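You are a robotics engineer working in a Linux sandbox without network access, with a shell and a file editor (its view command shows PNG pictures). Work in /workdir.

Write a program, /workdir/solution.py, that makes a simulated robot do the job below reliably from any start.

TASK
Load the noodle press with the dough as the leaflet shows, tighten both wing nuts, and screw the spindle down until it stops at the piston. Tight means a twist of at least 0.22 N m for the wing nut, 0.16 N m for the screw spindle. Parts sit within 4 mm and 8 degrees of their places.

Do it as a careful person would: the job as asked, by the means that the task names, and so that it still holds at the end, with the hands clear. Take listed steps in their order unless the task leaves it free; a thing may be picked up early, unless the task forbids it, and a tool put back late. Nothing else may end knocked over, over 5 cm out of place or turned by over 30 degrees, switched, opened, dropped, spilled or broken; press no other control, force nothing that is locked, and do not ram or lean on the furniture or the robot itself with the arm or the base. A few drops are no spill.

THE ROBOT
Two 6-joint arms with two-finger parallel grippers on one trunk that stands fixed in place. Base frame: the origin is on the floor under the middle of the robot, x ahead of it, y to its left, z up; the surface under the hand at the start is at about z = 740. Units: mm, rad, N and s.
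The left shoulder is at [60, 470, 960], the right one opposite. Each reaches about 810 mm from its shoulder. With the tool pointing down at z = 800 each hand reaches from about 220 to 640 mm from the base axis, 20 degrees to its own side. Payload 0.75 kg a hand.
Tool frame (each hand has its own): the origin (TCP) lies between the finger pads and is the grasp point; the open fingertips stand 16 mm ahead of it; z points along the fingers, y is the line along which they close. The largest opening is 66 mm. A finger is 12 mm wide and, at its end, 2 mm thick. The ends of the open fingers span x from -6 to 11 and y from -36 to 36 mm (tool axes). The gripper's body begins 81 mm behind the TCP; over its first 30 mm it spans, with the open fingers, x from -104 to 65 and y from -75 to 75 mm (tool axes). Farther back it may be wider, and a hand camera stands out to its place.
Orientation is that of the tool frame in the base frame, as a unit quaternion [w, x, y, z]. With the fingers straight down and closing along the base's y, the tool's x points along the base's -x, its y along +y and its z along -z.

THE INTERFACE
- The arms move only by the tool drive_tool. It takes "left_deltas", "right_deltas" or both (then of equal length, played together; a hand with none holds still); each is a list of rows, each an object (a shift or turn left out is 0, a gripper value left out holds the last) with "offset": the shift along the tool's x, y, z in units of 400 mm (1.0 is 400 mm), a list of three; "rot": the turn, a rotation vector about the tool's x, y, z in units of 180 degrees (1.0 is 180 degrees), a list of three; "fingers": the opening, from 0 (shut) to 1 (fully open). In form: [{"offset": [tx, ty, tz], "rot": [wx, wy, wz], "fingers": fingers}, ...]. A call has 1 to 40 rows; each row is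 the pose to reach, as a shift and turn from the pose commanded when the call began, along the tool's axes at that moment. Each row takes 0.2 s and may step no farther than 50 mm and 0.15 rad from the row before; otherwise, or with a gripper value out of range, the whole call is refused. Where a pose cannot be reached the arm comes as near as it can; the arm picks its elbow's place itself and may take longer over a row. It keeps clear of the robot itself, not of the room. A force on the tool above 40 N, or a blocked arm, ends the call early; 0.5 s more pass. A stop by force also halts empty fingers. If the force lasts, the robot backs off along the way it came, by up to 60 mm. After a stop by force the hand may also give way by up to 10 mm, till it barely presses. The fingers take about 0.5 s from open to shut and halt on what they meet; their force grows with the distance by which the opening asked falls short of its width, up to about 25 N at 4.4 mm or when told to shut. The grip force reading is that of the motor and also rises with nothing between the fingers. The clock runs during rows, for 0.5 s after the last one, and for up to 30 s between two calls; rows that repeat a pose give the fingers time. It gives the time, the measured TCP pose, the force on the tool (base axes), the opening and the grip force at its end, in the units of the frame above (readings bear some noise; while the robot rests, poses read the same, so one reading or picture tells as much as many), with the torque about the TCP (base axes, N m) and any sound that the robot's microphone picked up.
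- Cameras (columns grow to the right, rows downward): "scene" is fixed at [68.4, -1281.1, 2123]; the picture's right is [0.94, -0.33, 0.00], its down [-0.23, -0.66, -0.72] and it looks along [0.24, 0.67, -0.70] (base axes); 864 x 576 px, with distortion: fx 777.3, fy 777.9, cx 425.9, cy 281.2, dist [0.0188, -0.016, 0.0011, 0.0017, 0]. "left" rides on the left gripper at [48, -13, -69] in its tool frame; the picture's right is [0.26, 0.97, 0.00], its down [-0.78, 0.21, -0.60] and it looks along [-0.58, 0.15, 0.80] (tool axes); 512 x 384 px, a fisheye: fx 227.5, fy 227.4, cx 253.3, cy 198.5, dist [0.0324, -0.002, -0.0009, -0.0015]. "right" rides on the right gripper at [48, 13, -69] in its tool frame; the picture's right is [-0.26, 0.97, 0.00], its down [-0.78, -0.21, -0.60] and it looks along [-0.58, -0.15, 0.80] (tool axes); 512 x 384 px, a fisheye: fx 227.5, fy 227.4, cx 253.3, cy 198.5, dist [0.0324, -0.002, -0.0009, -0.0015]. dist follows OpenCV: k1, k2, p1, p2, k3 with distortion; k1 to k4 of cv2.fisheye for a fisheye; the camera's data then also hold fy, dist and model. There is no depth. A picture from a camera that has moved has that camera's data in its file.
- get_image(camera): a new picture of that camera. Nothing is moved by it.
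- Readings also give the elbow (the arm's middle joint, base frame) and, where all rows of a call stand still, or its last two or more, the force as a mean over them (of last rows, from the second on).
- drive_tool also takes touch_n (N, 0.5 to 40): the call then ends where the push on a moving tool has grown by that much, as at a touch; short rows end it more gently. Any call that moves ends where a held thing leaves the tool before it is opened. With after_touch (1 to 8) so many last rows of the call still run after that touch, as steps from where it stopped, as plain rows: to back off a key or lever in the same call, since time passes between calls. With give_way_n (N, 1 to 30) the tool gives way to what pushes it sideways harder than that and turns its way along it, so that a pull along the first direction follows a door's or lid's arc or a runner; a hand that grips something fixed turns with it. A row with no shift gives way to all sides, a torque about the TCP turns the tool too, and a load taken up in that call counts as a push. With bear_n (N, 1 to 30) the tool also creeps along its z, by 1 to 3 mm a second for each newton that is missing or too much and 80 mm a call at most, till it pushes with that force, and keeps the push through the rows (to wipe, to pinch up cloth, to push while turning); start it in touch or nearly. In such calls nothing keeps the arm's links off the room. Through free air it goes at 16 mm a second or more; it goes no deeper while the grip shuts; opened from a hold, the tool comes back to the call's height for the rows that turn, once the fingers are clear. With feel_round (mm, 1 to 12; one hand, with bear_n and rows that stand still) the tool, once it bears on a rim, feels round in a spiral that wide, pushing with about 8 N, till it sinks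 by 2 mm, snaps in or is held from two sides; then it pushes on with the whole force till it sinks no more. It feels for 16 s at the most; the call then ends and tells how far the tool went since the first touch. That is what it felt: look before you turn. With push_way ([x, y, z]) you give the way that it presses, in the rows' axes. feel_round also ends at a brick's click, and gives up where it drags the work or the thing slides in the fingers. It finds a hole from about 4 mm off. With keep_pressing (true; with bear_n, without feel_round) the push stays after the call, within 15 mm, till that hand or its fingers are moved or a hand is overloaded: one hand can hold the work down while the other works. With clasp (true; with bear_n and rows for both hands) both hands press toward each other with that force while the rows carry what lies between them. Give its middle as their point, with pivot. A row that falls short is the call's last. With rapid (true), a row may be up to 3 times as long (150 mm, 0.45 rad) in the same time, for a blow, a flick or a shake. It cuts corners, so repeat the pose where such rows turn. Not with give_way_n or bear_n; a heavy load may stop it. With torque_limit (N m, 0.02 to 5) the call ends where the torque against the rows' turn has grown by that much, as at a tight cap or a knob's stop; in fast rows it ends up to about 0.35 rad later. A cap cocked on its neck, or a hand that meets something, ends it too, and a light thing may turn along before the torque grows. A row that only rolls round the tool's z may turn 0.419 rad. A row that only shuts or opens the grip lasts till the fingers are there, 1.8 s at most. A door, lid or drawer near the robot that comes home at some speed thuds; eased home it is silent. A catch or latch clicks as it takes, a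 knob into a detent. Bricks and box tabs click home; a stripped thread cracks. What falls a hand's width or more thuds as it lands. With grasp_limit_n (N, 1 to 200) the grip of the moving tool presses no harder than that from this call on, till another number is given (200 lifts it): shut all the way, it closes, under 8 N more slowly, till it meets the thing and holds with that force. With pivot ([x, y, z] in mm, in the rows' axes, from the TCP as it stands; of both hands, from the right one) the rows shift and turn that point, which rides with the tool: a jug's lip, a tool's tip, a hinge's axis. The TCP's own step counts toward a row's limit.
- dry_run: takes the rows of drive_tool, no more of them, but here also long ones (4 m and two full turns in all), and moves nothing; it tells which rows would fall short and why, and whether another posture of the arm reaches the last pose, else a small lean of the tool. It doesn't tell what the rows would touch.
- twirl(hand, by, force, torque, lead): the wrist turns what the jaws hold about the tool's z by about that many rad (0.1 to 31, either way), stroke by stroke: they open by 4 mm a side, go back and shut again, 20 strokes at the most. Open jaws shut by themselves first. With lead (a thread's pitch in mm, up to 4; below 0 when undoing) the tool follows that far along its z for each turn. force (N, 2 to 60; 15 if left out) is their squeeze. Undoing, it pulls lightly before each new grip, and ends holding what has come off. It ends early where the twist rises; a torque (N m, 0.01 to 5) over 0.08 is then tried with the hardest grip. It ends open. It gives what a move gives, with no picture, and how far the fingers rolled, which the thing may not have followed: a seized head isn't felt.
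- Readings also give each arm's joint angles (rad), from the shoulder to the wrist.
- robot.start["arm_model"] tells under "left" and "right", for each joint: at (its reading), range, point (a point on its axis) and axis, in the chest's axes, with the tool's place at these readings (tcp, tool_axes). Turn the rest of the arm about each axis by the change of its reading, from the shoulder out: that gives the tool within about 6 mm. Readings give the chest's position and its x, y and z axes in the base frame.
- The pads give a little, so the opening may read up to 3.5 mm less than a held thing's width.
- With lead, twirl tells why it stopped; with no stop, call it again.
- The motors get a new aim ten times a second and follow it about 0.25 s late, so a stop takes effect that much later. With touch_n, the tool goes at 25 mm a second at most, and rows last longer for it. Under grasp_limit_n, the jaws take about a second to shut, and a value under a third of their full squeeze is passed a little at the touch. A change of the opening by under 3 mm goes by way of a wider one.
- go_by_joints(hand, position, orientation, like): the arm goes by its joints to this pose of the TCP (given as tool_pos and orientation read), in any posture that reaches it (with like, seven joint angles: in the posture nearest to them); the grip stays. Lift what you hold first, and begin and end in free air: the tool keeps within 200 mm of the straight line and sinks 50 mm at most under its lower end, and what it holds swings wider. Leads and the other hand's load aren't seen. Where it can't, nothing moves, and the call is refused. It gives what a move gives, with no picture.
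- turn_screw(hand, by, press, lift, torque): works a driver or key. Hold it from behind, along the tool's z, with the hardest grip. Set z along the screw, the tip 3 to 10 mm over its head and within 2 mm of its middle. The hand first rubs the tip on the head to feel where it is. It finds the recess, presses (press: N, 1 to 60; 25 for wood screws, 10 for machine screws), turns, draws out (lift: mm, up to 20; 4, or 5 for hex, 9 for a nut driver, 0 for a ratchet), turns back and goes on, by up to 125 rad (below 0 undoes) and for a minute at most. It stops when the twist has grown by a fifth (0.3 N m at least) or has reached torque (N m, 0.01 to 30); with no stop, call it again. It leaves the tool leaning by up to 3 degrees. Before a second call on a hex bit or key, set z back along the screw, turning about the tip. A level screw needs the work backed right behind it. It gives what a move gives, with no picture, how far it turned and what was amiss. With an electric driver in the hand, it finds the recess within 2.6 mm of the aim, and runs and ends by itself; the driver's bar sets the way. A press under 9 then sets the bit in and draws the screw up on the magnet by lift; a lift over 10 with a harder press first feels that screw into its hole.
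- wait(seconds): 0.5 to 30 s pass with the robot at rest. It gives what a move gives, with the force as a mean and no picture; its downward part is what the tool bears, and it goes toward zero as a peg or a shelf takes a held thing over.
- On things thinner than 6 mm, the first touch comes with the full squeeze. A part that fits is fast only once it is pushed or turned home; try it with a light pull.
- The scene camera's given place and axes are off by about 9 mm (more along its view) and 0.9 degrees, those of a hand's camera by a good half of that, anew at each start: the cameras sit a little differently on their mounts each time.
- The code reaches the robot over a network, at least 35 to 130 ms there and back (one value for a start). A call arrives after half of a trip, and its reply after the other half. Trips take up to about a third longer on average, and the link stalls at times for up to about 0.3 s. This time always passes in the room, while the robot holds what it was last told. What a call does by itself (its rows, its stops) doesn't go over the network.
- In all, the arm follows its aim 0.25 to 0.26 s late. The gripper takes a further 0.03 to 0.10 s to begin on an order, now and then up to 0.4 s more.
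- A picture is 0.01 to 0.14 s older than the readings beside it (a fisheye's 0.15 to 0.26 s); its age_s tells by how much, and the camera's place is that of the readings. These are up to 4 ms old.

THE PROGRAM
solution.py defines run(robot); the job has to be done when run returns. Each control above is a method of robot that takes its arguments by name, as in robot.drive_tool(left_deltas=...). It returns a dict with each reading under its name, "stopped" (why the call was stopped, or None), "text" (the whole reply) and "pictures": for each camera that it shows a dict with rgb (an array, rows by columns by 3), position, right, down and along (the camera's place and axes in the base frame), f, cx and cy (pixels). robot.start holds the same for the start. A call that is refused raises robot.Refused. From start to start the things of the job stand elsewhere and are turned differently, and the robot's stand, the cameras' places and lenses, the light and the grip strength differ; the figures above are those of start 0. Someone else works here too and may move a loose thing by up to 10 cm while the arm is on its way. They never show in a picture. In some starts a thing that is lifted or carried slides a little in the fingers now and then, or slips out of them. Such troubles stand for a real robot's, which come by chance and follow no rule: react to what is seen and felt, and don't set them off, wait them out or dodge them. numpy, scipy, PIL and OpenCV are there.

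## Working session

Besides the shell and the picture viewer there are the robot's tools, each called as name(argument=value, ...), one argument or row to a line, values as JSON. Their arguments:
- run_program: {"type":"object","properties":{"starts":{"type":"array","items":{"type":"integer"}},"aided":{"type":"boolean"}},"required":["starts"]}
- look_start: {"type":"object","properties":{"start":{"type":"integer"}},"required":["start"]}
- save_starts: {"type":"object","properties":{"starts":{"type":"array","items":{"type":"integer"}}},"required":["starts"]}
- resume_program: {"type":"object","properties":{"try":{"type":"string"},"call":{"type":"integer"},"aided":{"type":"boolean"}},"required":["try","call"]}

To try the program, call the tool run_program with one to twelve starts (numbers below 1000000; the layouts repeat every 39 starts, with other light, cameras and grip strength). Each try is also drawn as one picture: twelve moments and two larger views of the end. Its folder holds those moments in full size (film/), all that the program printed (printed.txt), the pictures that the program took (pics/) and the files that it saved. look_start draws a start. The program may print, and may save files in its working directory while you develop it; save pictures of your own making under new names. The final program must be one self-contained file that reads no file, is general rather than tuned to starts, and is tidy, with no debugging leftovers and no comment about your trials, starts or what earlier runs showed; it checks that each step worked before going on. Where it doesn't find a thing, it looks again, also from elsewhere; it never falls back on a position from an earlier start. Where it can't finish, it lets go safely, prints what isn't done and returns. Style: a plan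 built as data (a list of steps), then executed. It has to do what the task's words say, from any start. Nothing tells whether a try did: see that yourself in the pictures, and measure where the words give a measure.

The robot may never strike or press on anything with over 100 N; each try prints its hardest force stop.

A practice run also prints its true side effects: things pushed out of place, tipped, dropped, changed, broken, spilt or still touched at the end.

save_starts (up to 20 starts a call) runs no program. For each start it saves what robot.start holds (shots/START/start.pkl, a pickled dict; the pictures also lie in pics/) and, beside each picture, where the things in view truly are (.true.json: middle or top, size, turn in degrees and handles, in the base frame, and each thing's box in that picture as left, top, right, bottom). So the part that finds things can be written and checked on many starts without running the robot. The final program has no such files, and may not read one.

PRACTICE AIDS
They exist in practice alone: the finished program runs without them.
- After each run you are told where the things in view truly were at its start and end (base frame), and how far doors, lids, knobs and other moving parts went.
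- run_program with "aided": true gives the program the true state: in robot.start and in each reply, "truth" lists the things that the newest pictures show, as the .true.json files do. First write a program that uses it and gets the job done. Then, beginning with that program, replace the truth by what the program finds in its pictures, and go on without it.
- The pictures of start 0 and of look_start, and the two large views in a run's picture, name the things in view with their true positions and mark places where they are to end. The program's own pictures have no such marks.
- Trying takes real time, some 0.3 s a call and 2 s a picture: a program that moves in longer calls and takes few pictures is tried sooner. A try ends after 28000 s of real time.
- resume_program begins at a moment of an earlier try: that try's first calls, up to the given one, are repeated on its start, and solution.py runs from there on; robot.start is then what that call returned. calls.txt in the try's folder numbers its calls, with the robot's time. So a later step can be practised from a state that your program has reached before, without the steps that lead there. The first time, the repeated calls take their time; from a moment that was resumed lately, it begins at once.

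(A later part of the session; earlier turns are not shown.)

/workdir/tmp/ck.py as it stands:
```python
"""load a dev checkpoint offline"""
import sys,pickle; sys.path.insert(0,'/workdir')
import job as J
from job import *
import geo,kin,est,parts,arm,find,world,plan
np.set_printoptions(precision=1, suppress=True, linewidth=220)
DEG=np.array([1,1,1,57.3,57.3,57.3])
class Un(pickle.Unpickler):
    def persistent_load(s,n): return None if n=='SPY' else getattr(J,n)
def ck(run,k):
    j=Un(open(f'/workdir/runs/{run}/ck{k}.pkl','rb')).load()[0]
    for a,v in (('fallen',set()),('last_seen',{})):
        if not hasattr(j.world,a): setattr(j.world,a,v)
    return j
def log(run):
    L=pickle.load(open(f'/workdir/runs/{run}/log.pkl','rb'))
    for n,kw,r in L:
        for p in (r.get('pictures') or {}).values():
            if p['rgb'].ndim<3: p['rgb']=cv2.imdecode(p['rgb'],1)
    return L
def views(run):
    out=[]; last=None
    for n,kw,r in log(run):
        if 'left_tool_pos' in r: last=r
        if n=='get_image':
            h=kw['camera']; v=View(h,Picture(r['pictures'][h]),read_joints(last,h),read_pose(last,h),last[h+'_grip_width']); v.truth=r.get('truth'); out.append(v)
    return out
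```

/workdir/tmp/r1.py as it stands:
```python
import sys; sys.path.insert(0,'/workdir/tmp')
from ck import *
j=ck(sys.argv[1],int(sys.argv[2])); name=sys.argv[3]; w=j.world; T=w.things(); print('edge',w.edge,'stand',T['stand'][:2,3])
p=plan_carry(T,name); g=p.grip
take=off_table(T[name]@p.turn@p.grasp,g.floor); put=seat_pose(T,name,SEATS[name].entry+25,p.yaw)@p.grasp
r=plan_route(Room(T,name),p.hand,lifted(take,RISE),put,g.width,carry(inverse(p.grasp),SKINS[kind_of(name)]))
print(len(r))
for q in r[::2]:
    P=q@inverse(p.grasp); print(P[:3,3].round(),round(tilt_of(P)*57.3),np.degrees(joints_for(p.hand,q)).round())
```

run_program(
  starts=[412,413,414,415,416,417,418,419,420,421,422,423],
  aided=true,
)

```text
start 412: the program ran to its end; ended at 159 s after 70 calls; force stops 0; side effects: none; picture: runs/056_start412/film.png
truly, at the start (base frame, mm): noodle disc middle [567.0, 311.0, 782.0], turned 83.0 degrees; press barrel middle [350.0, 116.0, 775.0], turned 73.0 degrees; rice dough roll middle [347.0, -51.0, 762.0], turned -177.0 degrees; piston middle [303.0, -203.0, 762.0], turned 95.0 degrees; bridge bar middle [528.0, -347.0, 750.0], turned -171.0 degrees; wing nut middle [480.0, -191.0, 752.0], turned 139.0 degrees; wing nut middle [343.0, -294.0, 752.0], turned 72.0 degrees; screw spindle middle [560.0, 251.0, 786.0], turned -7.0 degrees; press stand middle [494.0, 20.0, 844.0], turned -90.0 degrees; steel saucer middle [370.0, 340.0, 745.0], turned 90.0 degrees; parts block middle [563.0, 281.0, 760.0], turned -97.0 degrees
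truly, at the end (base frame, mm): noodle disc middle [470.0, 21.0, 825.0], turned -114.0 degrees; press barrel middle [350.0, 116.0, 775.0], turned 73.0 degrees; rice dough roll middle [347.0, -51.0, 762.0], turned -177.0 degrees; piston middle [303.0, -203.0, 762.0], turned 95.0 degrees; bridge bar middle [528.0, -347.0, 750.0], turned -171.0 degrees; wing nut middle [480.0, -191.0, 752.0], turned 139.0 degrees; wing nut middle [343.0, -294.0, 752.0], turned 72.0 degrees; screw spindle middle [560.0, 251.0, 786.0], turned -7.0 degrees; press stand middle [494.0, 20.0, 844.0], turned -90.0 degrees; parts block middle [563.0, 281.0, 760.0], turned -97.0 degrees; steel saucer middle [367.0, 347.0, 745.0], turned 91.0 degrees; leaflet middle [736.0, -297.0, 873.0], turned -92.0 degrees
drop disc 13 43 [384.3 264.9 834.6]
While trying to lay the disc in the ring: dropped on purpose.
  #44
0@0 1@4 2@33 end@70 t159 cpu50 pics26

start 413: the program ran to its end; ended at 409 s after 176 calls; force stops 0; side effects: none; picture: runs/056_start413/film.png
truly, at the start (base frame, mm): noodle disc middle [513.0, 396.0, 782.0], turned 85.0 degrees; press barrel middle [448.0, 241.0, 775.0], turned -52.0 degrees; rice dough roll middle [312.0, 205.0, 762.0], turned -45.0 degrees; piston middle [308.0, -32.0, 762.0], turned -14.0 degrees; bridge bar middle [564.0, -207.0, 750.0], turned -75.0 degrees; wing nut middle [533.0, -89.0, 752.0], turned 164.0 degrees; wing nut middle [274.0, -192.0, 752.0], turned 67.0 degrees; screw spindle middle [508.0, 337.0, 786.0], turned -5.0 degrees; press stand middle [494.0, 70.0, 844.0], turned -90.0 degrees; steel saucer middle [370.0, 390.0, 745.0], turned 90.0 degrees
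truly, at the end (base frame, mm): noodle disc middle [410.0, 51.0, 825.0], turned 38.0 degrees; press barrel middle [446.0, 242.0, 775.0], turned -51.0 degrees; rice dough roll middle [312.0, 205.0, 762.0], turned -45.0 degrees; piston middle [308.0, -32.0, 762.0], turned -14.0 degrees; bridge bar middle [564.0, -207.0, 750.0], turned -75.0 degrees; wing nut middle [533.0, -89.0, 752.0], turned 164.0 degrees; wing nut middle [274.0, -192.0, 752.0], turned 67.0 degrees; screw spindle middle [508.0, 337.0, 786.0], turned -5.0 degrees; press stand middle [434.0, 56.0, 844.0], turned -78.0 degrees; parts block middle [510.0, 366.0, 760.0], turned -95.0 degrees; steel saucer middle [370.0, 390.0, 745.0], turned 90.0 degrees
drop disc 15 36 [ 476.4  200.5 1023.5]
While trying to lay the disc in the ring: dropped on purpose.
  #44
While trying to lay the disc in the ring: the disc is not where it was.
  #61
While trying to lay the disc in the ring: the disc is not where it was.
  #76
While trying to lay the disc in the ring: the disc is not where it was.
  #110
While trying to lay the disc in the ring: the disc is not where it was.
  #127
0@0 1@4 2@33 end@176 t409 cpu101 pics56

start 414: the program ran to its end; ended at 586 s after 178 calls; force stops 0; side effects: none; picture: runs/056_start414/film.png
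truly, at the start (base frame, mm): noodle disc middle [539.0, 322.0, 782.0], turned 115.0 degrees; press barrel middle [318.0, 76.0, 775.0], turned 102.0 degrees; rice dough roll middle [504.0, 460.0, 762.0], turned -137.0 degrees; piston middle [298.0, -62.0, 762.0], turned 62.0 degrees; bridge bar middle [353.0, -267.0, 750.0], turned 124.0 degrees; wing nut middle [443.0, -254.0, 752.0], turned 70.0 degrees; wing nut middle [532.0, -323.0, 752.0], turned 129.0 degrees; screw spindle middle [564.0, 267.0, 786.0], turned 25.0 degrees; press stand middle [494.0, 70.0, 844.0], turned -90.0 degrees; steel saucer middle [370.0, 390.0, 745.0], turned 90.0 degrees; parts block middle [551.0, 294.0, 760.0], turned -65.0 degrees; leaflet middle [734.0, -160.0, 873.0], turned -86.0 degrees
truly, at the end (base frame, mm): noodle disc middle [470.0, 72.0, 825.0], turned 173.0 degrees; press barrel middle [315.0, 76.0, 775.0], turned 101.0 degrees; rice dough roll middle [504.0, 460.0, 762.0], turned -137.0 degrees; piston middle [298.0, -62.0, 762.0], turned 62.0 degrees; bridge bar middle [353.0, -267.0, 750.0], turned 124.0 degrees; wing nut middle [443.0, -254.0, 752.0], turned 70.0 degrees; wing nut middle [532.0, -323.0, 752.0], turned 129.0 degrees; screw spindle middle [564.0, 267.0, 786.0], turned 25.0 degrees; steel saucer middle [370.0, 390.0, 745.0], turned 90.0 degrees; parts block middle [551.0, 294.0, 760.0], turned -65.0 degrees; press stand middle [494.0, 70.0, 844.0], turned -92.0 degrees
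drop disc 20 33 [ 442.4  101.8 1009.1]
While trying to lay the disc in the ring: dropped on purpose.
  #44
While trying to lay the disc in the ring: stopped in row 18 (left hand): the held thing left the tool; the commanded pose is now the measured one.
  #68
While trying to lay the disc in the ring: the disc is not where it was.
  #116
While trying to lay the disc in the ring: the disc lies where no hand can take hold of it.
  #124
While trying to lay the disc in the ring: the disc lies where no hand can take hold of it.
  #131
While trying to lay the disc in the ring: the disc lies where no hand can take hold of it.
  #138
While trying to lay the disc in the ring: the disc lies where no hand can take hold of it.
  #145
While trying to lay the disc in the ring: the disc lies where no hand can take hold of it.
  #152
While trying to lay the disc in the ring: the disc lies where no hand can take hold of it.
FAILED lay the disc in the ring
0@0 1@4 2@33 end@178 t586 cpu355 pics58

start 415: the program ran to its end; ended at 181 s after 87 calls; force stops 0; side effects: none; picture: runs/056_start415/film.png
truly, at the start (base frame, mm): noodle disc middle [543.0, 225.0, 782.0], turned 86.0 degrees; press barrel middle [691.0, 114.0, 775.0], turned -109.0 degrees; rice dough roll middle [654.0, 334.0, 762.0], turned 71.0 degrees; piston middle [482.0, -188.0, 762.0], turned 0.0 degrees; bridge bar middle [566.0, -222.0, 750.0], turned 94.0 degrees; wing nut middle [445.0, -290.0, 752.0], turned 38.0 degrees; wing nut middle [333.0, -355.0, 752.0], turned -95.0 degrees; screw spindle middle [539.0, 165.0, 786.0], turned -4.0 degrees; press stand middle [544.0, -30.0, 844.0], turned -90.0 degrees
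truly, at the end (base frame, mm): noodle disc middle [520.0, -30.0, 825.0], turned 57.0 degrees; press barrel middle [691.0, 114.0, 775.0], turned -109.0 degrees; rice dough roll middle [654.0, 334.0, 762.0], turned 71.0 degrees; piston middle [482.0, -188.0, 762.0], turned 0.0 degrees; bridge bar middle [566.0, -222.0, 750.0], turned 94.0 degrees; wing nut middle [445.0, -290.0, 752.0], turned 38.0 degrees; wing nut middle [333.0, -355.0, 752.0], turned -95.0 degrees; screw spindle middle [542.0, 164.0, 786.0], turned -4.0 degrees; press stand middle [544.0, -30.0, 844.0], turned -90.0 degrees; parts block middle [544.0, 194.0, 760.0], turned -92.0 degrees; leaflet middle [809.0, -253.0, 873.0], turned -87.0 degrees
drop disc 5 42 [436.4 229.2 821. ]
While trying to lay the disc in the ring: dropped on purpose.
  #44
While trying to lay the disc in the ring: the disc is not where it was.
  #61
0@0 1@4 2@33 end@87 t181 cpu47 pics31

start 416: the program ran to its end; ended at 151 s after 72 calls; force stops 0; side effects: none; picture: runs/056_start416/film.png
truly, at the start (base frame, mm): noodle disc middle [526.0, 434.0, 782.0], turned 68.0 degrees; press barrel middle [338.0, 124.0, 775.0], turned -49.0 degrees; rice dough roll middle [651.0, 265.0, 762.0], turned 178.0 degrees; piston middle [287.0, -162.0, 762.0], turned -142.0 degrees; bridge bar middle [567.0, -193.0, 750.0], turned 99.0 degrees; wing nut middle [461.0, -72.0, 752.0], turned 71.0 degrees; wing nut middle [500.0, -311.0, 752.0], turned -108.0 degrees; screw spindle middle [504.0, 378.0, 786.0], turned -22.0 degrees; press stand middle [494.0, 120.0, 844.0], turned -90.0 degrees; steel saucer middle [370.0, 440.0, 745.0], turned 90.0 degrees; parts block middle [515.0, 406.0, 760.0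], turned -112.0 degrees
truly, at the end (base frame, mm): noodle disc middle [470.0, 121.0, 825.0], turned 54.0 degrees; press barrel middle [338.0, 124.0, 775.0], turned -49.0 degrees; rice dough roll middle [651.0, 265.0, 762.0], turned 178.0 degrees; piston middle [287.0, -162.0, 762.0], turned -142.0 degrees; bridge bar middle [567.0, -193.0, 750.0], turned 99.0 degrees; wing nut middle [461.0, -72.0, 752.0], turned 71.0 degrees; wing nut middle [500.0, -311.0, 752.0], turned -108.0 degrees; screw spindle middle [504.0, 378.0, 786.0], turned -22.0 degrees; press stand middle [494.0, 120.0, 844.0], turned -90.0 degrees; parts block middle [515.0, 406.0, 760.0], turned -112.0 degrees; leaflet middle [785.0, -43.0, 873.0], turned -95.0 degrees; steel saucer middle [370.0, 440.0, 745.0], turned 90.0 degrees
drop disc 7 21 [354.8 256.2 908.1]
While trying to lay the disc in the ring: dropped on purpose.
  #44
0@0 1@4 2@33 end@72 t151 cpu49 pics26

start 417: the program ran to its end; ended at 746 s after 292 calls; force stops 0; side effects: none; picture: runs/056_start417/film.png
truly, at the start (base frame, mm): noodle disc middle [605.0, 245.0, 782.0], turned 60.0 degrees; press barrel middle [426.0, 99.0, 775.0], turned -38.0 degrees; rice dough roll middle [381.0, -83.0, 762.0], turned -74.0 degrees; piston middle [385.0, -173.0, 762.0], turned 121.0 degrees; bridge bar middle [552.0, -508.0, 750.0], turned 152.0 degrees; wing nut middle [371.0, -293.0, 752.0], turned 33.0 degrees; wing nut middle [452.0, -322.0, 752.0], turned 42.0 degrees; screw spindle middle [575.0, 193.0, 786.0], turned -30.0 degrees; press stand middle [544.0, -80.0, 844.0], turned -90.0 degrees; steel saucer middle [420.0, 240.0, 745.0], turned 90.0 degrees; parts block middle [590.0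, 219.0, 760.0], turned -120.0 degrees
truly, at the end (base frame, mm): press barrel middle [426.0, 99.0, 775.0], turned -38.0 degrees; rice dough roll middle [381.0, -83.0, 762.0], turned -74.0 degrees; piston middle [385.0, -173.0, 762.0], turned 121.0 degrees; bridge bar middle [552.0, -508.0, 750.0], turned 152.0 degrees; wing nut middle [371.0, -293.0, 752.0], turned 33.0 degrees; wing nut middle [452.0, -322.0, 752.0], turned 42.0 degrees; screw spindle middle [575.0, 193.0, 786.0], turned -30.0 degrees; steel saucer middle [420.0, 240.0, 745.0], turned 90.0 degrees; press stand middle [559.0, -211.0, 844.0], turned -77.0 degrees; parts block middle [590.0, 219.0, 760.0], turned -120.0 degrees
drop disc 26 46 [496.8  72.  886.3]
While trying to lay the disc in the ring: dropped on purpose.
  #64
While trying to lay the disc in the ring: the disc is not where it was.
  #103
While trying to lay the disc in the ring: the disc is not where it was.
  #138
While trying to lay the disc in the ring: the disc is not where it was.
  #173
While trying to lay the disc in the ring: the disc is not where it was.
  #188
While trying to lay the disc in the ring: the disc is not where it was.
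  #222
While trying to lay the disc in the ring: the disc is not where it was.
  #237
While trying to lay the disc in the ring: the disc is not where it was.
  #268
While trying to lay the disc in the ring: the disc is not where it was.
FAILED lay the disc in the ring
While trying to slide the press back to its place: there is no room to take hold of the stand.
  #284
While trying to slide the press back to its place: there is no room to take hold of the stand.
  #285
While trying to slide the press back to its place: there is no room to take hold of the stand.
  #286
While trying to slide the press back to its place: there is no room to take hold of the stand.
  #287
While trying to slide the press back to its place: there is no room to take hold of the stand.
  #288
While trying to slide the press back to its place: there is no room to take hold of the stand.
  #289
While trying to slide the press back to its place: there is no room to take hold of the stand.
  #290
While trying to slide the press back to its place: there is no room to take hold of the stand.
  #291
While trying to slide the press back to its place: there is no room to take hold of the stand.
0@0 1@4 2@33 end@292 t746 cpu401 pics81

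start 418: the program ran to its end; ended at 172 s after 74 calls; force stops 0; side effects: none; picture: runs/056_start418/film.png
truly, at the start (base frame, mm): noodle disc middle [498.0, 335.0, 782.0], turned 96.0 degrees; press barrel middle [304.0, 30.0, 775.0], turned 40.0 degrees; rice dough roll middle [627.0, 162.0, 762.0], turned 159.0 degrees; piston middle [284.0, -67.0, 762.0], turned 7.0 degrees; bridge bar middle [525.0, -264.0, 750.0], turned -9.0 degrees; wing nut middle [277.0, -181.0, 752.0], turned -16.0 degrees; wing nut middle [393.0, -423.0, 752.0], turned 172.0 degrees; screw spindle middle [504.0, 275.0, 786.0], turned 6.0 degrees; press stand middle [494.0, 20.0, 844.0], turned -90.0 degrees; steel saucer middle [370.0, 340.0, 745.0], turned 90.0 degrees; parts block middle [501.0, 305.0, 760.0], turned -84.0 degrees
truly, at the end (base frame, mm): noodle disc middle [469.0, 19.0, 825.0], turned -24.0 degrees; press barrel middle [304.0, 29.0, 775.0], turned 40.0 degrees; rice dough roll middle [627.0, 162.0, 762.0], turned 159.0 degrees; piston middle [284.0, -67.0, 762.0], turned 7.0 degrees; bridge bar middle [525.0, -264.0, 750.0], turned -9.0 degrees; wing nut middle [277.0, -181.0, 752.0], turned -16.0 degrees; wing nut middle [393.0, -423.0, 752.0], turned 172.0 degrees; screw spindle middle [504.0, 275.0, 786.0], turned 6.0 degrees; press stand middle [494.0, 20.0, 844.0], turned -90.0 degrees; parts block middle [501.0, 305.0, 760.0], turned -84.0 degrees; steel saucer middle [370.0, 340.0, 745.0], turned 90.0 degrees; leaflet middle [806.0, -132.0, 873.0], turned -90.0 degrees
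drop disc 31 38 [407.5  69.6 875.5]
While trying to lay the disc in the ring: dropped on purpose.
  #44
0@0 1@4 2@33 end@74 t172 cpu46 pics26

start 419: the program ran to its end; ended at 159 s after 72 calls; force stops 0; side effects: none; picture: runs/056_start419/film.png
truly, at the start (base frame, mm): noodle disc middle [605.0, 294.0, 782.0], turned 75.0 degrees; press barrel middle [362.0, 58.0, 775.0], turned -92.0 degrees; rice dough roll middle [450.0, 17.0, 762.0], turned 35.0 degrees; piston middle [497.0, -212.0, 762.0], turned -148.0 degrees; bridge bar middle [657.0, -239.0, 750.0], turned -90.0 degrees; wing nut middle [527.0, -137.0, 752.0], turned -24.0 degrees; wing nut middle [478.0, -347.0, 752.0], turned -65.0 degrees; screw spindle middle [589.0, 236.0, 786.0], turned -15.0 degrees; press stand middle [594.0, 20.0, 844.0], turned -90.0 degrees; steel saucer middle [470.0, 340.0, 745.0], turned 90.0 degrees; parts block middle [597.0, 265.0, 760.0], turned -105.0 degrees
truly, at the end (base frame, mm): noodle disc middle [570.0, 20.0, 825.0], turned 83.0 degrees; press barrel middle [362.0, 58.0, 775.0], turned -92.0 degrees; rice dough roll middle [450.0, 17.0, 762.0], turned 35.0 degrees; piston middle [497.0, -212.0, 762.0], turned -148.0 degrees; bridge bar middle [657.0, -239.0, 750.0], turned -90.0 degrees; wing nut middle [527.0, -137.0, 752.0], turned -24.0 degrees; wing nut middle [478.0, -347.0, 752.0], turned -65.0 degrees; screw spindle middle [589.0, 236.0, 786.0], turned -15.0 degrees; press stand middle [594.0, 20.0, 844.0], turned -90.0 degrees; parts block middle [597.0, 265.0, 760.0], turned -105.0 degrees; leaflet middle [820.0, -194.0, 873.0], turned -87.0 degrees; steel saucer middle [470.0, 340.0, 745.0], turned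 90.0 degrees
drop disc 32 45 [435.5 137.8 862.9]
While trying to lay the disc in the ring: dropped on purpose.
  #44
0@0 1@4 2@33 end@72 t159 cpu46 pics26

start 420: the program ran to its end; ended at 151 s after 71 calls; force stops 0; side effects: none; picture: runs/056_start420/film.png
truly, at the start (base frame, mm): noodle disc middle [487.0, 322.0, 782.0], turned 107.0 degrees; press barrel middle [391.0, 271.0, 775.0], turned -12.0 degrees; rice dough roll middle [299.0, 497.0, 762.0], turned -12.0 degrees; piston middle [511.0, -113.0, 762.0], turned 56.0 degrees; bridge bar middle [530.0, -282.0, 750.0], turned 121.0 degrees; wing nut middle [369.0, -144.0, 752.0], turned -42.0 degrees; wing nut middle [385.0, -314.0, 752.0], turned 32.0 degrees; screw spindle middle [505.0, 264.0, 786.0], turned 17.0 degrees; press stand middle [494.0, 70.0, 844.0], turned -90.0 degrees; steel saucer middle [370.0, 390.0, 745.0], turned 90.0 degrees; parts block middle [496.0, 293.0, 760.0], turned -73.0 degrees
truly, at the end (base frame, mm): noodle disc middle [469.0, 70.0, 825.0], turned -65.0 degrees; press barrel middle [391.0, 271.0, 775.0], turned -12.0 degrees; rice dough roll middle [299.0, 497.0, 762.0], turned -12.0 degrees; piston middle [511.0, -113.0, 762.0], turned 56.0 degrees; bridge bar middle [530.0, -282.0, 750.0], turned 121.0 degrees; wing nut middle [369.0, -144.0, 752.0], turned -42.0 degrees; wing nut middle [385.0, -314.0, 752.0], turned 32.0 degrees; screw spindle middle [505.0, 264.0, 786.0], turned 17.0 degrees; press stand middle [494.0, 70.0, 844.0], turned -90.0 degrees; parts block middle [496.0, 293.0, 760.0], turned -73.0 degrees; steel saucer middle [370.0, 390.0, 745.0], turned 90.0 degrees; leaflet middle [720.0, -293.0, 873.0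], turned -93.0 degrees
drop disc 2 34 [514.4 291.4 914. ]
While trying to lay the disc in the ring: dropped on purpose.
  #44
0@0 1@4 2@33 end@71 t151 cpu44 pics26

start 421: the program ran to its end; ended at 181 s after 84 calls; force stops 0; side effects: none; picture: runs/056_start421/film.png
truly, at the start (base frame, mm): noodle disc middle [637.0, 231.0, 782.0], turned 94.0 degrees; press barrel middle [542.0, 176.0, 775.0], turned -4.0 degrees; rice dough roll middle [486.0, 429.0, 762.0], turned -175.0 degrees; piston middle [305.0, -117.0, 762.0], turned 90.0 degrees; bridge bar middle [485.0, -289.0, 750.0], turned -66.0 degrees; wing nut middle [369.0, -190.0, 752.0], turned 24.0 degrees; wing nut middle [308.0, -344.0, 752.0], turned 105.0 degrees; screw spindle middle [642.0, 171.0, 786.0], turned 4.0 degrees; press stand middle [494.0, 20.0, 844.0], turned -90.0 degrees; steel saucer middle [370.0, 340.0, 745.0], turned 90.0 degrees
truly, at the end (base frame, mm): noodle disc middle [470.0, 21.0, 825.0], turned 112.0 degrees; press barrel middle [542.0, 176.0, 775.0], turned -4.0 degrees; rice dough roll middle [486.0, 429.0, 762.0], turned -175.0 degrees; piston middle [305.0, -117.0, 762.0], turned 90.0 degrees; bridge bar middle [485.0, -289.0, 750.0], turned -66.0 degrees; wing nut middle [369.0, -190.0, 752.0], turned 24.0 degrees; wing nut middle [308.0, -344.0, 752.0], turned 105.0 degrees; screw spindle middle [642.0, 171.0, 786.0], turned 4.0 degrees; press stand middle [494.0, 20.0, 844.0], turned -90.0 degrees; parts block middle [640.0, 201.0, 760.0], turned -86.0 degrees; steel saucer middle [370.0, 340.0, 745.0], turned 90.0 degrees; leaflet middle [702.0, -348.0, 873.0], turned -89.0 degrees
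drop disc 17 47 [371.  193.  864.5]
While trying to lay the disc in the ring: dropped on purpose.
  #44
While trying to lay the disc in the ring: the disc is not where it was.
  #55
0@0 1@4 2@33 end@84 t180 cpu45 pics30

start 422: the program ran to its end; ended at 344 s after 126 calls; force stops 0; side effects: none; picture: runs/056_start422/film.png
truly, at the start (base frame, mm): noodle disc middle [644.0, 332.0, 782.0], turned 60.0 degrees; press barrel middle [322.0, 331.0, 775.0], turned -21.0 degrees; rice dough roll middle [457.0, 269.0, 762.0], turned -10.0 degrees; piston middle [398.0, -13.0, 762.0], turned 92.0 degrees; bridge bar middle [507.0, -153.0, 750.0], turned 124.0 degrees; wing nut middle [350.0, -146.0, 752.0], turned -142.0 degrees; wing nut middle [337.0, -227.0, 752.0], turned 100.0 degrees; screw spindle middle [615.0, 280.0, 786.0], turned -30.0 degrees; press stand middle [544.0, 120.0, 844.0], turned -90.0 degrees
truly, at the end (base frame, mm): noodle disc middle [520.0, 121.0, 825.0], turned 67.0 degrees; press barrel middle [322.0, 331.0, 775.0], turned -21.0 degrees; rice dough roll middle [456.0, 264.0, 762.0], turned -6.0 degrees; piston middle [398.0, -13.0, 762.0], turned 92.0 degrees; bridge bar middle [507.0, -153.0, 750.0], turned 124.0 degrees; wing nut middle [350.0, -146.0, 752.0], turned -142.0 degrees; wing nut middle [337.0, -227.0, 752.0], turned 100.0 degrees; screw spindle middle [615.0, 280.0, 786.0], turned -30.0 degrees; press stand middle [545.0, 120.0, 844.0], turned -90.0 degrees; parts block middle [629.0, 306.0, 760.0], turned -120.0 degrees; steel saucer middle [420.0, 440.0, 745.0], turned 90.0 degrees; leaflet middle [806.0, -179.0, 873.0], turned -73.0 degrees
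drop disc 23 47 [428.4 307.4 868.9]
While trying to lay the disc in the ring: dropped on purpose.
  #44
While trying to lay the disc in the ring: the disc is not where it was.
  #83
While trying to lay the disc in the ring: stopped in row 5 (left hand): the held thing left the tool; the commanded pose is now the measured one.
  #96
0@0 1@4 2@33 end@126 t344 cpu210 pics48

start 423: the program ran to its end; ended at 203 s after 92 calls; force stops 0; side effects: none; picture: runs/056_start423/film.png
truly, at the start (base frame, mm): noodle disc middle [632.0, 303.0, 782.0], turned 117.0 degrees; press barrel middle [472.0, 229.0, 775.0], turned 8.0 degrees; rice dough roll middle [398.0, 104.0, 762.0], turned -114.0 degrees; piston middle [363.0, -62.0, 762.0], turned 122.0 degrees; bridge bar middle [600.0, -175.0, 750.0], turned -49.0 degrees; wing nut middle [332.0, -219.0, 752.0], turned 23.0 degrees; wing nut middle [416.0, -305.0, 752.0], turned -116.0 degrees; screw spindle middle [660.0, 250.0, 786.0], turned 27.0 degrees; press stand middle [544.0, 20.0, 844.0], turned -90.0 degrees; steel saucer middle [420.0, 340.0, 745.0], turned 90.0 degrees; parts block middle [646.0, 276.0, 760.0], turned -63.0 degrees
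truly, at the end (base frame, mm): noodle disc middle [537.0, 0.0, 825.0], turned 161.0 degrees; press barrel middle [472.0, 229.0, 775.0], turned 8.0 degrees; rice dough roll middle [397.0, 104.0, 762.0], turned -115.0 degrees; piston middle [363.0, -62.0, 762.0], turned 122.0 degrees; bridge bar middle [600.0, -175.0, 750.0], turned -49.0 degrees; wing nut middle [332.0, -219.0, 752.0], turned 23.0 degrees; wing nut middle [416.0, -305.0, 752.0], turned -116.0 degrees; screw spindle middle [660.0, 250.0, 786.0], turned 27.0 degrees; press stand middle [561.0, 0.0, 844.0], turned -92.0 degrees; parts block middle [646.0, 276.0, 760.0], turned -63.0 degrees; leaflet middle [777.0, -327.0, 873.0], turned -89.0 degrees
drop disc 10 16 [458.4  42.9 863.1]
While trying to lay the disc in the ring: dropped on purpose.
  #44
0@0 1@4 2@33 end@92 t203 cpu49 pics30
```

```bash
cd /workdir && for s in 414 417; do echo == $s; sed -n '/STEP 2/,$p' runs/056_start$s/trace.txt | grep -v "sight stand" | awk '{k=$1 $3 $4; if(k!=p || $3!="sight")print; p=k}' | cut -c1-140 | head -62; done
```

```text
== 414
#33 t51 STEP 2 lay the disc in the ring
#33 t51  plan disc left merit 7.0 lean 0 side 0 yaw -70
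#36 t89   sight disc p15 0.93 [535.5 319.9] -60.0 d [-1.5  0.3] TRUE [539.0, 322.0] z40.0 yaw115.0 tilt0
#37 t92   alight hop30 [-0.1 -0.1 -0.4 -0.2  0.1 -0.1] F [-0.9, 0.6, 1.4]
#38 t92   sight disc p16 0.84 [535.5 320. ] -60.0 d [0.  0.1] TRUE [539.0, 322.0] z40.0 yaw115.0 tilt0
#39 t93   grip [(51.6, 33.0)] F [[0.4, -0.5, 3.7]]
#41 t95   held disc p17 0.67 0.68 0.68  d [-0.3  0.4 -0.1 -0.1 -0.1  0. ]  tilt 0.2 TRUE [538.0, 323.0] z76.0 yaw114.0 tilt0
#43 t102 TEXT heard: thud
#43 t102 DROP disc 20 33 [ 442.4  101.8 1009.1]
#44 t103   grip [(0.1, 25.5)] F [[-8.1, 6.8, -4.3]]
#44 t103 RECOVER dropped on purpose
#52 t120   sight disc p20 0.89 [346.6 -75.3] 0.2 d [-0. -0.] TRUE [354.0, -72.0] z0.0 yaw78.0 tilt0
#52 t120  find disc True
#52 t120  plan disc left merit 3.8 lean 7 side 0 yaw -70
#54 t136   sight disc p21 0.86 [347.2 -73.7] -59.8 d [0.6 1.6] TRUE [354.0, -72.0] z0.0 yaw78.0 tilt0
#55 t139   alight hop30 [ 0.  -0.5  4.3 -0.2 -0.1  0.1] F [-5.7, 11.0, 7.2]
#56 t141   alight hop10 [-1.3  1.   4.   0.2  0.2  0.1] F [-7.6, 15.7, 10.5]
#57 t143   alight hop10 [-0.3 -1.6  4.2 -0.5 -0.1  0.1] F [-2.6, 6.6, 10.7]
#58 t145   alight hop10 [-0.4 -0.2  4.3  0.3  0.2 -0.2] F [-2.0, 6.4, 13.7]
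#59 t145   sight disc p22 0.78 [347.1 -73.6] -59.8 d [-0.1  0.2] TRUE [354.0, -72.0] z0.0 yaw78.0 tilt0
#60 t147   alight hop10 [ 0.4 -3.   4.1 -0.5 -0.3 -0.3] F [-6.3, 15.1, 8.3]
#61 t149   alight hop10 [ 0.  -3.3  3.9 -0.7 -0.2 -0.2] F [-5.5, 9.5, 7.7]
#62 t151   alight hop10 [ 0.3 -2.9  4.  -0.4 -0.2 -0.1] F [-6.8, 12.4, 9.4]
#63 t153   alight hop10 [ 0.3 -2.3  3.8 -0.3 -0.2 -0.2] F [-6.5, 12.6, 8.7]
#64 t155   alight hop10 [ 0.4 -1.5  3.8 -0.4 -0.  -0. ] F [-2.1, 3.9, 12.7]
#65 t156   grip [(51.6, 32.6)] F [[-0.1, -0.3, 10.7]]
#67 t158   held disc p23 0.82  d [ 0.6  0.5 -0.1 -0.1  0.1  0. ]  tilt 0.5 TRUE [352.0, -67.0] z23.0 yaw78.0 tilt2
#68 t162 STOPPED stopped in row 18 (left hand): the held thing left the tool; the commanded pose is now the measured one
#68 t162 RECOVER stopped in row 18 (left hand): the held thing left the tool; the commanded pose is now the measured one
#71 t165   rider disc p24 0.17 0.0 0.34 NONE tilt 0.1 TRUE [473.0, 72.0] z75.0 yaw179.0 tilt155
#75 t170   rider disc p25 0.25 0.8 MOVED d [ 4.3  2.4  1.3 -0.6  0.4 -0. ] [ 4.3  2.4 84.3] tilt 0.9 TRUE [473.0, 72.0] z75.0 yaw179.0 tilt1
#77 t174   rider disc p26 0.18 0.89 MOVED d [ 4.5  2.6  0.3 -0.8  0.4 -0. ] [ 4.5  2.6 83.3] tilt 1.0 TRUE [473.0, 72.0] z75.0 yaw179.0 tilt
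#79 t180   rider disc p27 0.19 0.0 0.0 NONE tilt 0.1 TRUE [473.0, 72.0] z75.0 yaw179.0 tilt155
#85 t194   sight disc p30 0.86 [469.3  70.6] -2.6 d [-0.1  0.2] TRUE [473.0, 72.0] z75.0 yaw179.0 tilt155
#85 t194  find disc True
#95 t227   grip [(13.3, 33.2), (13.6, 32.5)] F [[-2.3, 2.0, 1.6], [1.6, -0.3, 1.4]]
#103 t236  plan disc left merit -7.3 lean 14 side 0 yaw 0
#108 t253   sight disc p35 0.76 [471.1  68.2] -154.4 d [ 1.7 -2.2] TRUE [474.0, 70.0] z76.0 yaw166.0 tilt156
#109 t256   alight hop30 [-0.4 -2.6  5.4 -0.4 -0.2  0.2] F [-0.2, -1.3, 7.5]
#110 t258   alight hop10 [-0.7 -2.2  5.  -0.6 -0.3  0.2] F [-5.6, 4.2, 7.5]
#111 t260   alight hop10 [-0.4 -2.3  4.9 -0.6 -0.4  0.2] F [-0.3, -1.9, 13.4]
#112 t260   sight disc p36 0.87 [471.4  67.6] -154.4 d [ 0.2 -0.5] TRUE [474.0, 70.0] z76.0 yaw166.0 tilt156
#113 t263   alight hop10 [-2.5 -0.6  4.6 -0.2  0.1 -0.2] F [-7.8, 5.8, 8.8]
#114 t264   alight hop10 [-0.  -3.4  5.1 -0.3 -0.4  0.1] F [-2.2, -0.6, 13.7]
#115 t266   grip [(0.2, 22.9)] F [[-3.8, 3.1, 1.4]]
#116 t272 RECOVER the disc is not where it was
#124 t289   sight disc p39 0.87 [470.3  72. ] 56.6 d [ 0.1 -0.1] TRUE [475.0, 74.0] z83.0 yaw159.0 tilt180
#124 t289  find disc True
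#124 t289 RECOVER the disc lies where no hand can take hold of it
#131 t334   sight disc p42 0.89 [470.7  71.7] 56.9 d [ 0.  -0.1] TRUE [475.0, 74.0] z83.0 yaw159.0 tilt180
#131 t334  find disc True
#131 t334 RECOVER the disc lies where no hand can take hold of it
#138 t379   sight disc p45 0.87 [470.3  72.1] 56.7 d [ 0.  -0.2] TRUE [475.0, 74.0] z83.0 yaw159.0 tilt180
#138 t379  find disc True
#138 t379 RECOVER the disc lies where no hand can take hold of it
#145 t423   sight disc p48 0.89 [470.   71.8] 56.3 d [ 0.1 -0.1] TRUE [475.0, 74.0] z83.0 yaw159.0 tilt180
#145 t423  find disc True
#145 t423 RECOVER the disc lies where no hand can take hold of it
#152 t468   sight disc p51 0.89 [469.9  72.5] 56.4 d [ 0. -0.] TRUE [475.0, 74.0] z83.0 yaw159.0 tilt180
#152 t468  find disc True
#152 t468 RECOVER the disc lies where no hand can take hold of it
#159 t512   sight disc p54 0.87 [470.7  71.5] 56.6 d [-0.  -0.1] TRUE [475.0, 74.0] z83.0 yaw159.0 tilt180
== 417
#33 t51 STEP 2 lay the disc in the ring
#33 t51  plan disc left merit -1.1 lean -49 side 0 yaw 170
#43 t102   grip [(13.6, 32.9), (13.7, 33.0)] F [[-6.1, 5.3, 2.9], [7.2, 1.1, 0.1]]
#52 t112  plan disc left merit 1.2 lean -49 side 0 yaw -180
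#56 t121   sight disc p19 0.86 [603.4 250.6] 90.0 d [-0.8  0.8] TRUE [605.0, 245.0] z40.0 yaw60.0 tilt0
#57 t124   alight hop30 [ 0.3  0.5  0.7 -0.1 -0.1  0.2] F [-6.2, 1.6, 2.9]
#58 t124   sight disc p20 0.79 [603.3 250.7] 90.0 d [-0.1  0.2] TRUE [605.0, 245.0] z40.0 yaw60.0 tilt0
#59 t125   grip [(51.4, 33.2)] F [[-8.7, 0.4, 2.8]]
#61 t127   held disc p21 0.85  d [-0.2  0.2  0.4  0.   0.   0. ]  tilt 0.4 TRUE [605.0, 246.0] z74.0 yaw60.0 tilt0
#63 t135 TEXT heard: thud
#63 t135 DROP disc 26 46 [496.8  72.  886.3]
#64 t136   grip [(0.1, 24.9)] F [[-0.3, -0.3, 0.9]]
#64 t136 RECOVER dropped on purpose
#73 t152   sight disc p24 0.78 [539.5 -45.8] -0.0 d [0. 0.] TRUE [537.0, -49.0] z0.0 yaw-46.0 tilt0
#73 t152  find disc True
#82 t179   grip [(13.5, 33.0), (13.7, 33.1)] F [[-7.8, 6.1, 1.3], [-6.9, -5.6, 2.6]]
#92 t191  plan disc left merit -3.9 lean -35 side 0 yaw 0
#96 t204   sight disc p29 0.97 [539.7 -44.9] 105.0 d [0.3 0.8] TRUE [537.0, -49.0] z0.0 yaw-46.0 tilt0
#97 t207   alight hop30 [-1.8 -1.9  1.4  0.1 -0.1 -0. ] F [-7.5, 6.8, 3.0]
#98 t209   alight hop10 [ 0.3 -3.4  1.5 -0.2 -0.4 -0.2] F [-2.0, 1.2, 1.5]
#99 t211   alight hop10 [ 0.4 -1.6  2.7 -0.2 -0.4 -0.1] F [-1.9, 1.5, 1.9]
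#100 t213   alight hop10 [0.2 0.4 1.2 0.1 0.4 0.1] F [-8.2, 6.5, 4.0]
#101 t213   sight disc p30 0.97 [539.8 -44.9] 105.0 d [ 0.1 -0. ] TRUE [537.0, -49.0] z0.0 yaw-46.0 tilt0
#102 t214   grip [(0.1, 25.5)] F [[-4.7, 3.7, 2.7]]
#103 t216 RECOVER the disc is not where it was
#112 t236   sight disc p33 0.90 [546.  -55.8] -0.0 d [0.1 0. ] TRUE [543.0, -60.0] z0.0 yaw-57.0 tilt0
#112 t236  find disc True
#122 t273   grip [(13.2, 32.8), (13.6, 32.6)] F [[-3.1, 6.6, 2.9], [2.5, -1.3, 3.2]]
#129 t281  plan disc left merit -5.4 lean 35 side 0 yaw 0
#133 t290   sight disc p38 0.82 [546.1 -56.1] -45.0 d [ 0.2 -0.3] TRUE [543.0, -60.0] z0.0 yaw-57.0 tilt0
#134 t294   alight hop30 [ 1.4 -2.3  4.8 -0.2 -0.3 -0.1] F [-4.7, 5.5, 2.3]
#135 t295   alight hop10 [ 0.2 -1.2  0.5  0.   0.2 -0. ] F [-7.9, 10.2, 2.7]
#136 t295   sight disc p39 0.81 [546.4 -56.1] -45.0 d [0.3 0. ] TRUE [543.0, -60.0] z0.0 yaw-57.0 tilt0
#137 t297   grip [(0.2, 26.4)] F [[3.9, -4.5, 1.4]]
#138 t298 RECOVER the disc is not where it was
#147 t318   sight disc p42 0.98 [552.9 -67.7] 0.0 d [-0.2 -0. ] TRUE [551.0, -72.0] z0.0 yaw-67.0 tilt0
#147 t318  find disc True
#157 t354   grip [(13.8, 33.0), (13.9, 32.9)] F [[-2.2, 5.8, 3.9], [7.7, -0.7, -0.3]]
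#164 t362  plan disc right merit -1.1 lean -42 side 0 yaw -180
#169 t381   sight disc p47 0.98 [554.1 -67.5] 165.0 d [1.  0.1] TRUE [551.0, -72.0] z0.0 yaw-67.0 tilt0
#170 t384   alight hop30 [ 0.1 -0.6  1.5  0.  -0.2  0.1] F [-5.2, -8.2, 3.5]
#171 t384   sight disc p48 0.88 [554.4 -67.2] 165.0 d [0.3 0.3] TRUE [551.0, -72.0] z0.0 yaw-67.0 tilt0
#172 t386   grip [(0.0, 25.5)] F [[-5.8, -8.1, 3.4]]
#173 t387 RECOVER the disc is not where it was
#181 t405   sight disc p51 0.98 [563.3 -69.7] 0.0 d [ 0.1 -0.1] TRUE [561.0, -74.0] z0.0 yaw-59.0 tilt0
#181 t405  find disc True
#181 t405  plan disc right merit -3.6 lean -42 side 0 yaw -180
#184 t444   sight disc p52 0.98 [564.3 -69.7] 165.0 d [ 1.1 -0.1] TRUE [561.0, -74.0] z0.0 yaw-59.0 tilt0
#185 t447   alight hop30 [-0.1 -0.6  1.  -0.1 -0.2 -0.3] F [-5.3, -7.2, 3.2]
#186 t447   sight disc p53 0.86 [564.5 -69.6] 165.0 d [0.2 0.1] TRUE [561.0, -74.0] z0.0 yaw-59.0 tilt0
#187 t449   grip [(0.3, 24.7)] F [[-2.0, -2.0, 3.6]]
#188 t450 RECOVER the disc is not where it was
#196 t469   sight disc p56 0.98 [573.1 -72.1] -0.0 d [0.1 0.1] TRUE [572.0, -76.0] z0.0 yaw-64.0 tilt0
#196 t469  find disc True
#205 t495   grip [(13.5, 32.9), (13.7, 32.7)] F [[-1.9, 2.8, 2.2], [1.8, -1.4, 2.4]]
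#212 t502  plan disc right merit -2.7 lean -42 side 0 yaw -180
#217 t522   sight disc p61 0.98 [574.6 -71.7] 165.0 d [1.6 0.5] TRUE [572.0, -76.0] z0.0 yaw-64.0 tilt0
#218 t525   alight hop30 [-1.  -0.4  2.6 -0.  -0.4  0. ] F [-7.0, -7.6, 3.6]
#219 t527   alight hop10 [-0.2  1.8  0.2 -0.1  0.1  0. ] F [-7.3, -7.3, 4.0]
#220 t527   sight disc p62 0.87 [574.8 -71.7] 165.0 d [ 0.1 -0.1] TRUE [572.0, -76.0] z0.0 yaw-64.0 tilt0
#221 t529   grip [(0.2, 26.0)] F [[-3.0, -4.3, 2.7]]
#222 t530 RECOVER the disc is not where it was
```

```bash
cd /workdir && for s in 412 413 415 416 418 419 420 421 422 423; do echo == $s; sed -n '/DROP/,$p' runs/056_start$s/trace.txt | awk '/ plan disc/{p=$5" "$6" "$7" "$8" "$9} /sight disc/{t=$(NF-2)" "$NF} /alight/{a=$0; sub(/.*alight hop[0-9]* /,"",a)} /grip \[\([0-9.]*, [0-9.]*\)\]/{ if(p) print p, "|", t, "|", a, "| w", $4}' | cut -c1-150; done; sed -n '/STEP 2/,/DROP/p' runs/056_start413/trace.txt | cut -c1-130; python3 tmp/r1.py 056_start413 2 disc
```

```text
== 412
left merit 2.3 lean -42 | z-3.0 tilt17 | [ 0.9  1.3  4.6 -0.4 -0.   0.2] F [-7.1, 4.4, 13.2] | w [(51.4,
== 413
left merit 0.6 lean -28 | z0.0 tilt0 | [-0.5 -1.4  0.8  0.  -0.1  0.1] F [-8.8, 3.5, 3.1] | w [(0.2,
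left merit 1.2 lean -28 | z0.0 tilt0 | [ 1.1 -0.2  0.8  0.1  0.1 -0.1] F [-11.6, 4.2, 2.0] | w [(0.0,
left merit 1.2 lean -28 | z0.0 tilt0 | [ 0.9 -0.1  0.9  0.1  0.   0.1] F [-10.6, 5.2, 2.9] | w [(0.0,
left merit 1.2 lean -28 | z0.0 tilt0 | [-0.6  0.4  1.5  0.2  0.  -0.2] F [-10.5, 6.3, 4.3] | w [(0.0,
left merit 4.1 lean 7 | z0.0 tilt0 | [-1.2 -0.8  2.7  0.   0.1  0.1] F [-7.2, 7.1, 11.8] | w [(51.5,
== 415
left merit 0.5 lean -42 | z0.0 tilt0 | [ 2.3 -0.5  6.4  0.4 -0.4  0.1] F [-6.5, 4.6, 14.5] | w [(0.1,
left merit 1.3 lean -42 | z0.0 tilt0 | [-1.8 -1.8  2.4 -0.1 -0.2  0. ] F [-12.6, 9.1, 13.0] | w [(51.5,
== 416
left merit 7.9 lean 0 | z0.0 tilt0 | [ 0.5  1.   2.8 -0.1 -0.   0.4] F [-9.2, 4.1, 14.9] | w [(51.5,
== 418
left merit 2.4 lean -42 | z0.0 tilt0 | [ 1.4 -0.1  1.4  0.   0.1 -0. ] F [-2.2, 4.0, 5.2] | w [(51.7,
== 419
left merit 1.6 lean -42 | z0.0 tilt180 | [-0.  -0.4  2.2  0.1  0.   0.3] F [-8.7, 7.8, 11.8] | w [(51.7,
== 420
left merit 6.6 lean 0 | z40.0 tilt0 | [ 1.1  0.2  0.  -0.1 -0.3 -0. ] F [1.6, -0.2, 2.4] | w [(51.6,
== 421
left merit 2.4 lean -42 | z0.0 tilt180 | [-0.6 -1.1  2.6 -0.1 -0.1 -0.3] F [-7.1, 7.1, 13.8] | w [(51.7,
== 422
left merit -4.1 lean -49 | z-6.0 tilt110 | [-0.6 -0.4 -0.   0.   0.3 -0. ] F [-2.7, 0.8, 2.8] | w [(51.9,
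left merit 2.4 lean -49 | z-8.0 tilt95 | [1.4 0.1 0.9 0.1 0.1 0.3] F [-3.1, 1.9, 3.6] | w [(51.7,
== 423
left merit 1.9 lean -42 | z0.0 tilt0 | [ 0.2  1.1  3.8  0.4 -0.1  0.2] F [-9.8, 7.8, 15.9] | w [(52.0,
#33 t52 STEP 2 lay the disc in the ring
#33 t52  plan disc left merit 7.0 lean 0 side 0 yaw -70
#36 t90   sight disc p15 0.95 [507.2 393.6] -90.0 d [-0.6  1.3] TRUE [513.0, 396.0] z40.0 yaw85.0 tilt0
#37 t93   alight hop30 [-0.  -0.2  0.2 -0.   0.   0.2] F [0.2, -0.4, 2.0]
#38 t93   sight disc p16 0.86 [506.5 393.8] -90.0 d [-0.7  0.2] TRUE [513.0, 396.0] z40.0 yaw85.0 tilt0
#39 t95   grip [(51.6, 24.4)] F [[-2.0, -0.7, 3.4]]
#41 t97   held disc p17 0.73 0.73 0.73  d [-0.3  0.  -0.4 -0.  -0.1  0. ]  tilt 0.2 TRUE [513.0, 396.0] z74.0 yaw85.0 tilt0
#43 t103 TEXT heard: thud, thud
#43 t103 DROP disc 15 36 [ 476.4  200.5 1023.5]
edge 228.0 stand [461.2  66.4]
21
[498. 393. 822.] 0 [ 10.  28.  95.   0.  57. -79.]
[466. 378. 842.] 0 [ 13.  21. 102.   0.  57. -76.]
[429. 345. 859.] 0 [ 19.  16. 107.   0.  57. -68.]
[387. 289. 872.] 0 [ 29.  12. 110.   0.  58. -54.]
[353. 227. 882.] 0 [ 40.  12. 107.   0.  61. -40.]
[330. 161. 890.] 0 [ 49.  17.  99.   0.  65. -27.]
[338.  92. 893.] 0 [ 54.  27.  82.   0.  71. -19.]
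[378.  61. 884.] 0 [ 52.  37.  65.   0.  77. -19.]
[411.  56. 876.] 0 [ 50.  44.  55.   0.  81. -21.]
[439.  59. 869.] 0 [ 47.  48.  48.   0.  84. -23.]
[461.  66. 862.] 0 [ 45.  52.  42.   0.  86. -25.]
```

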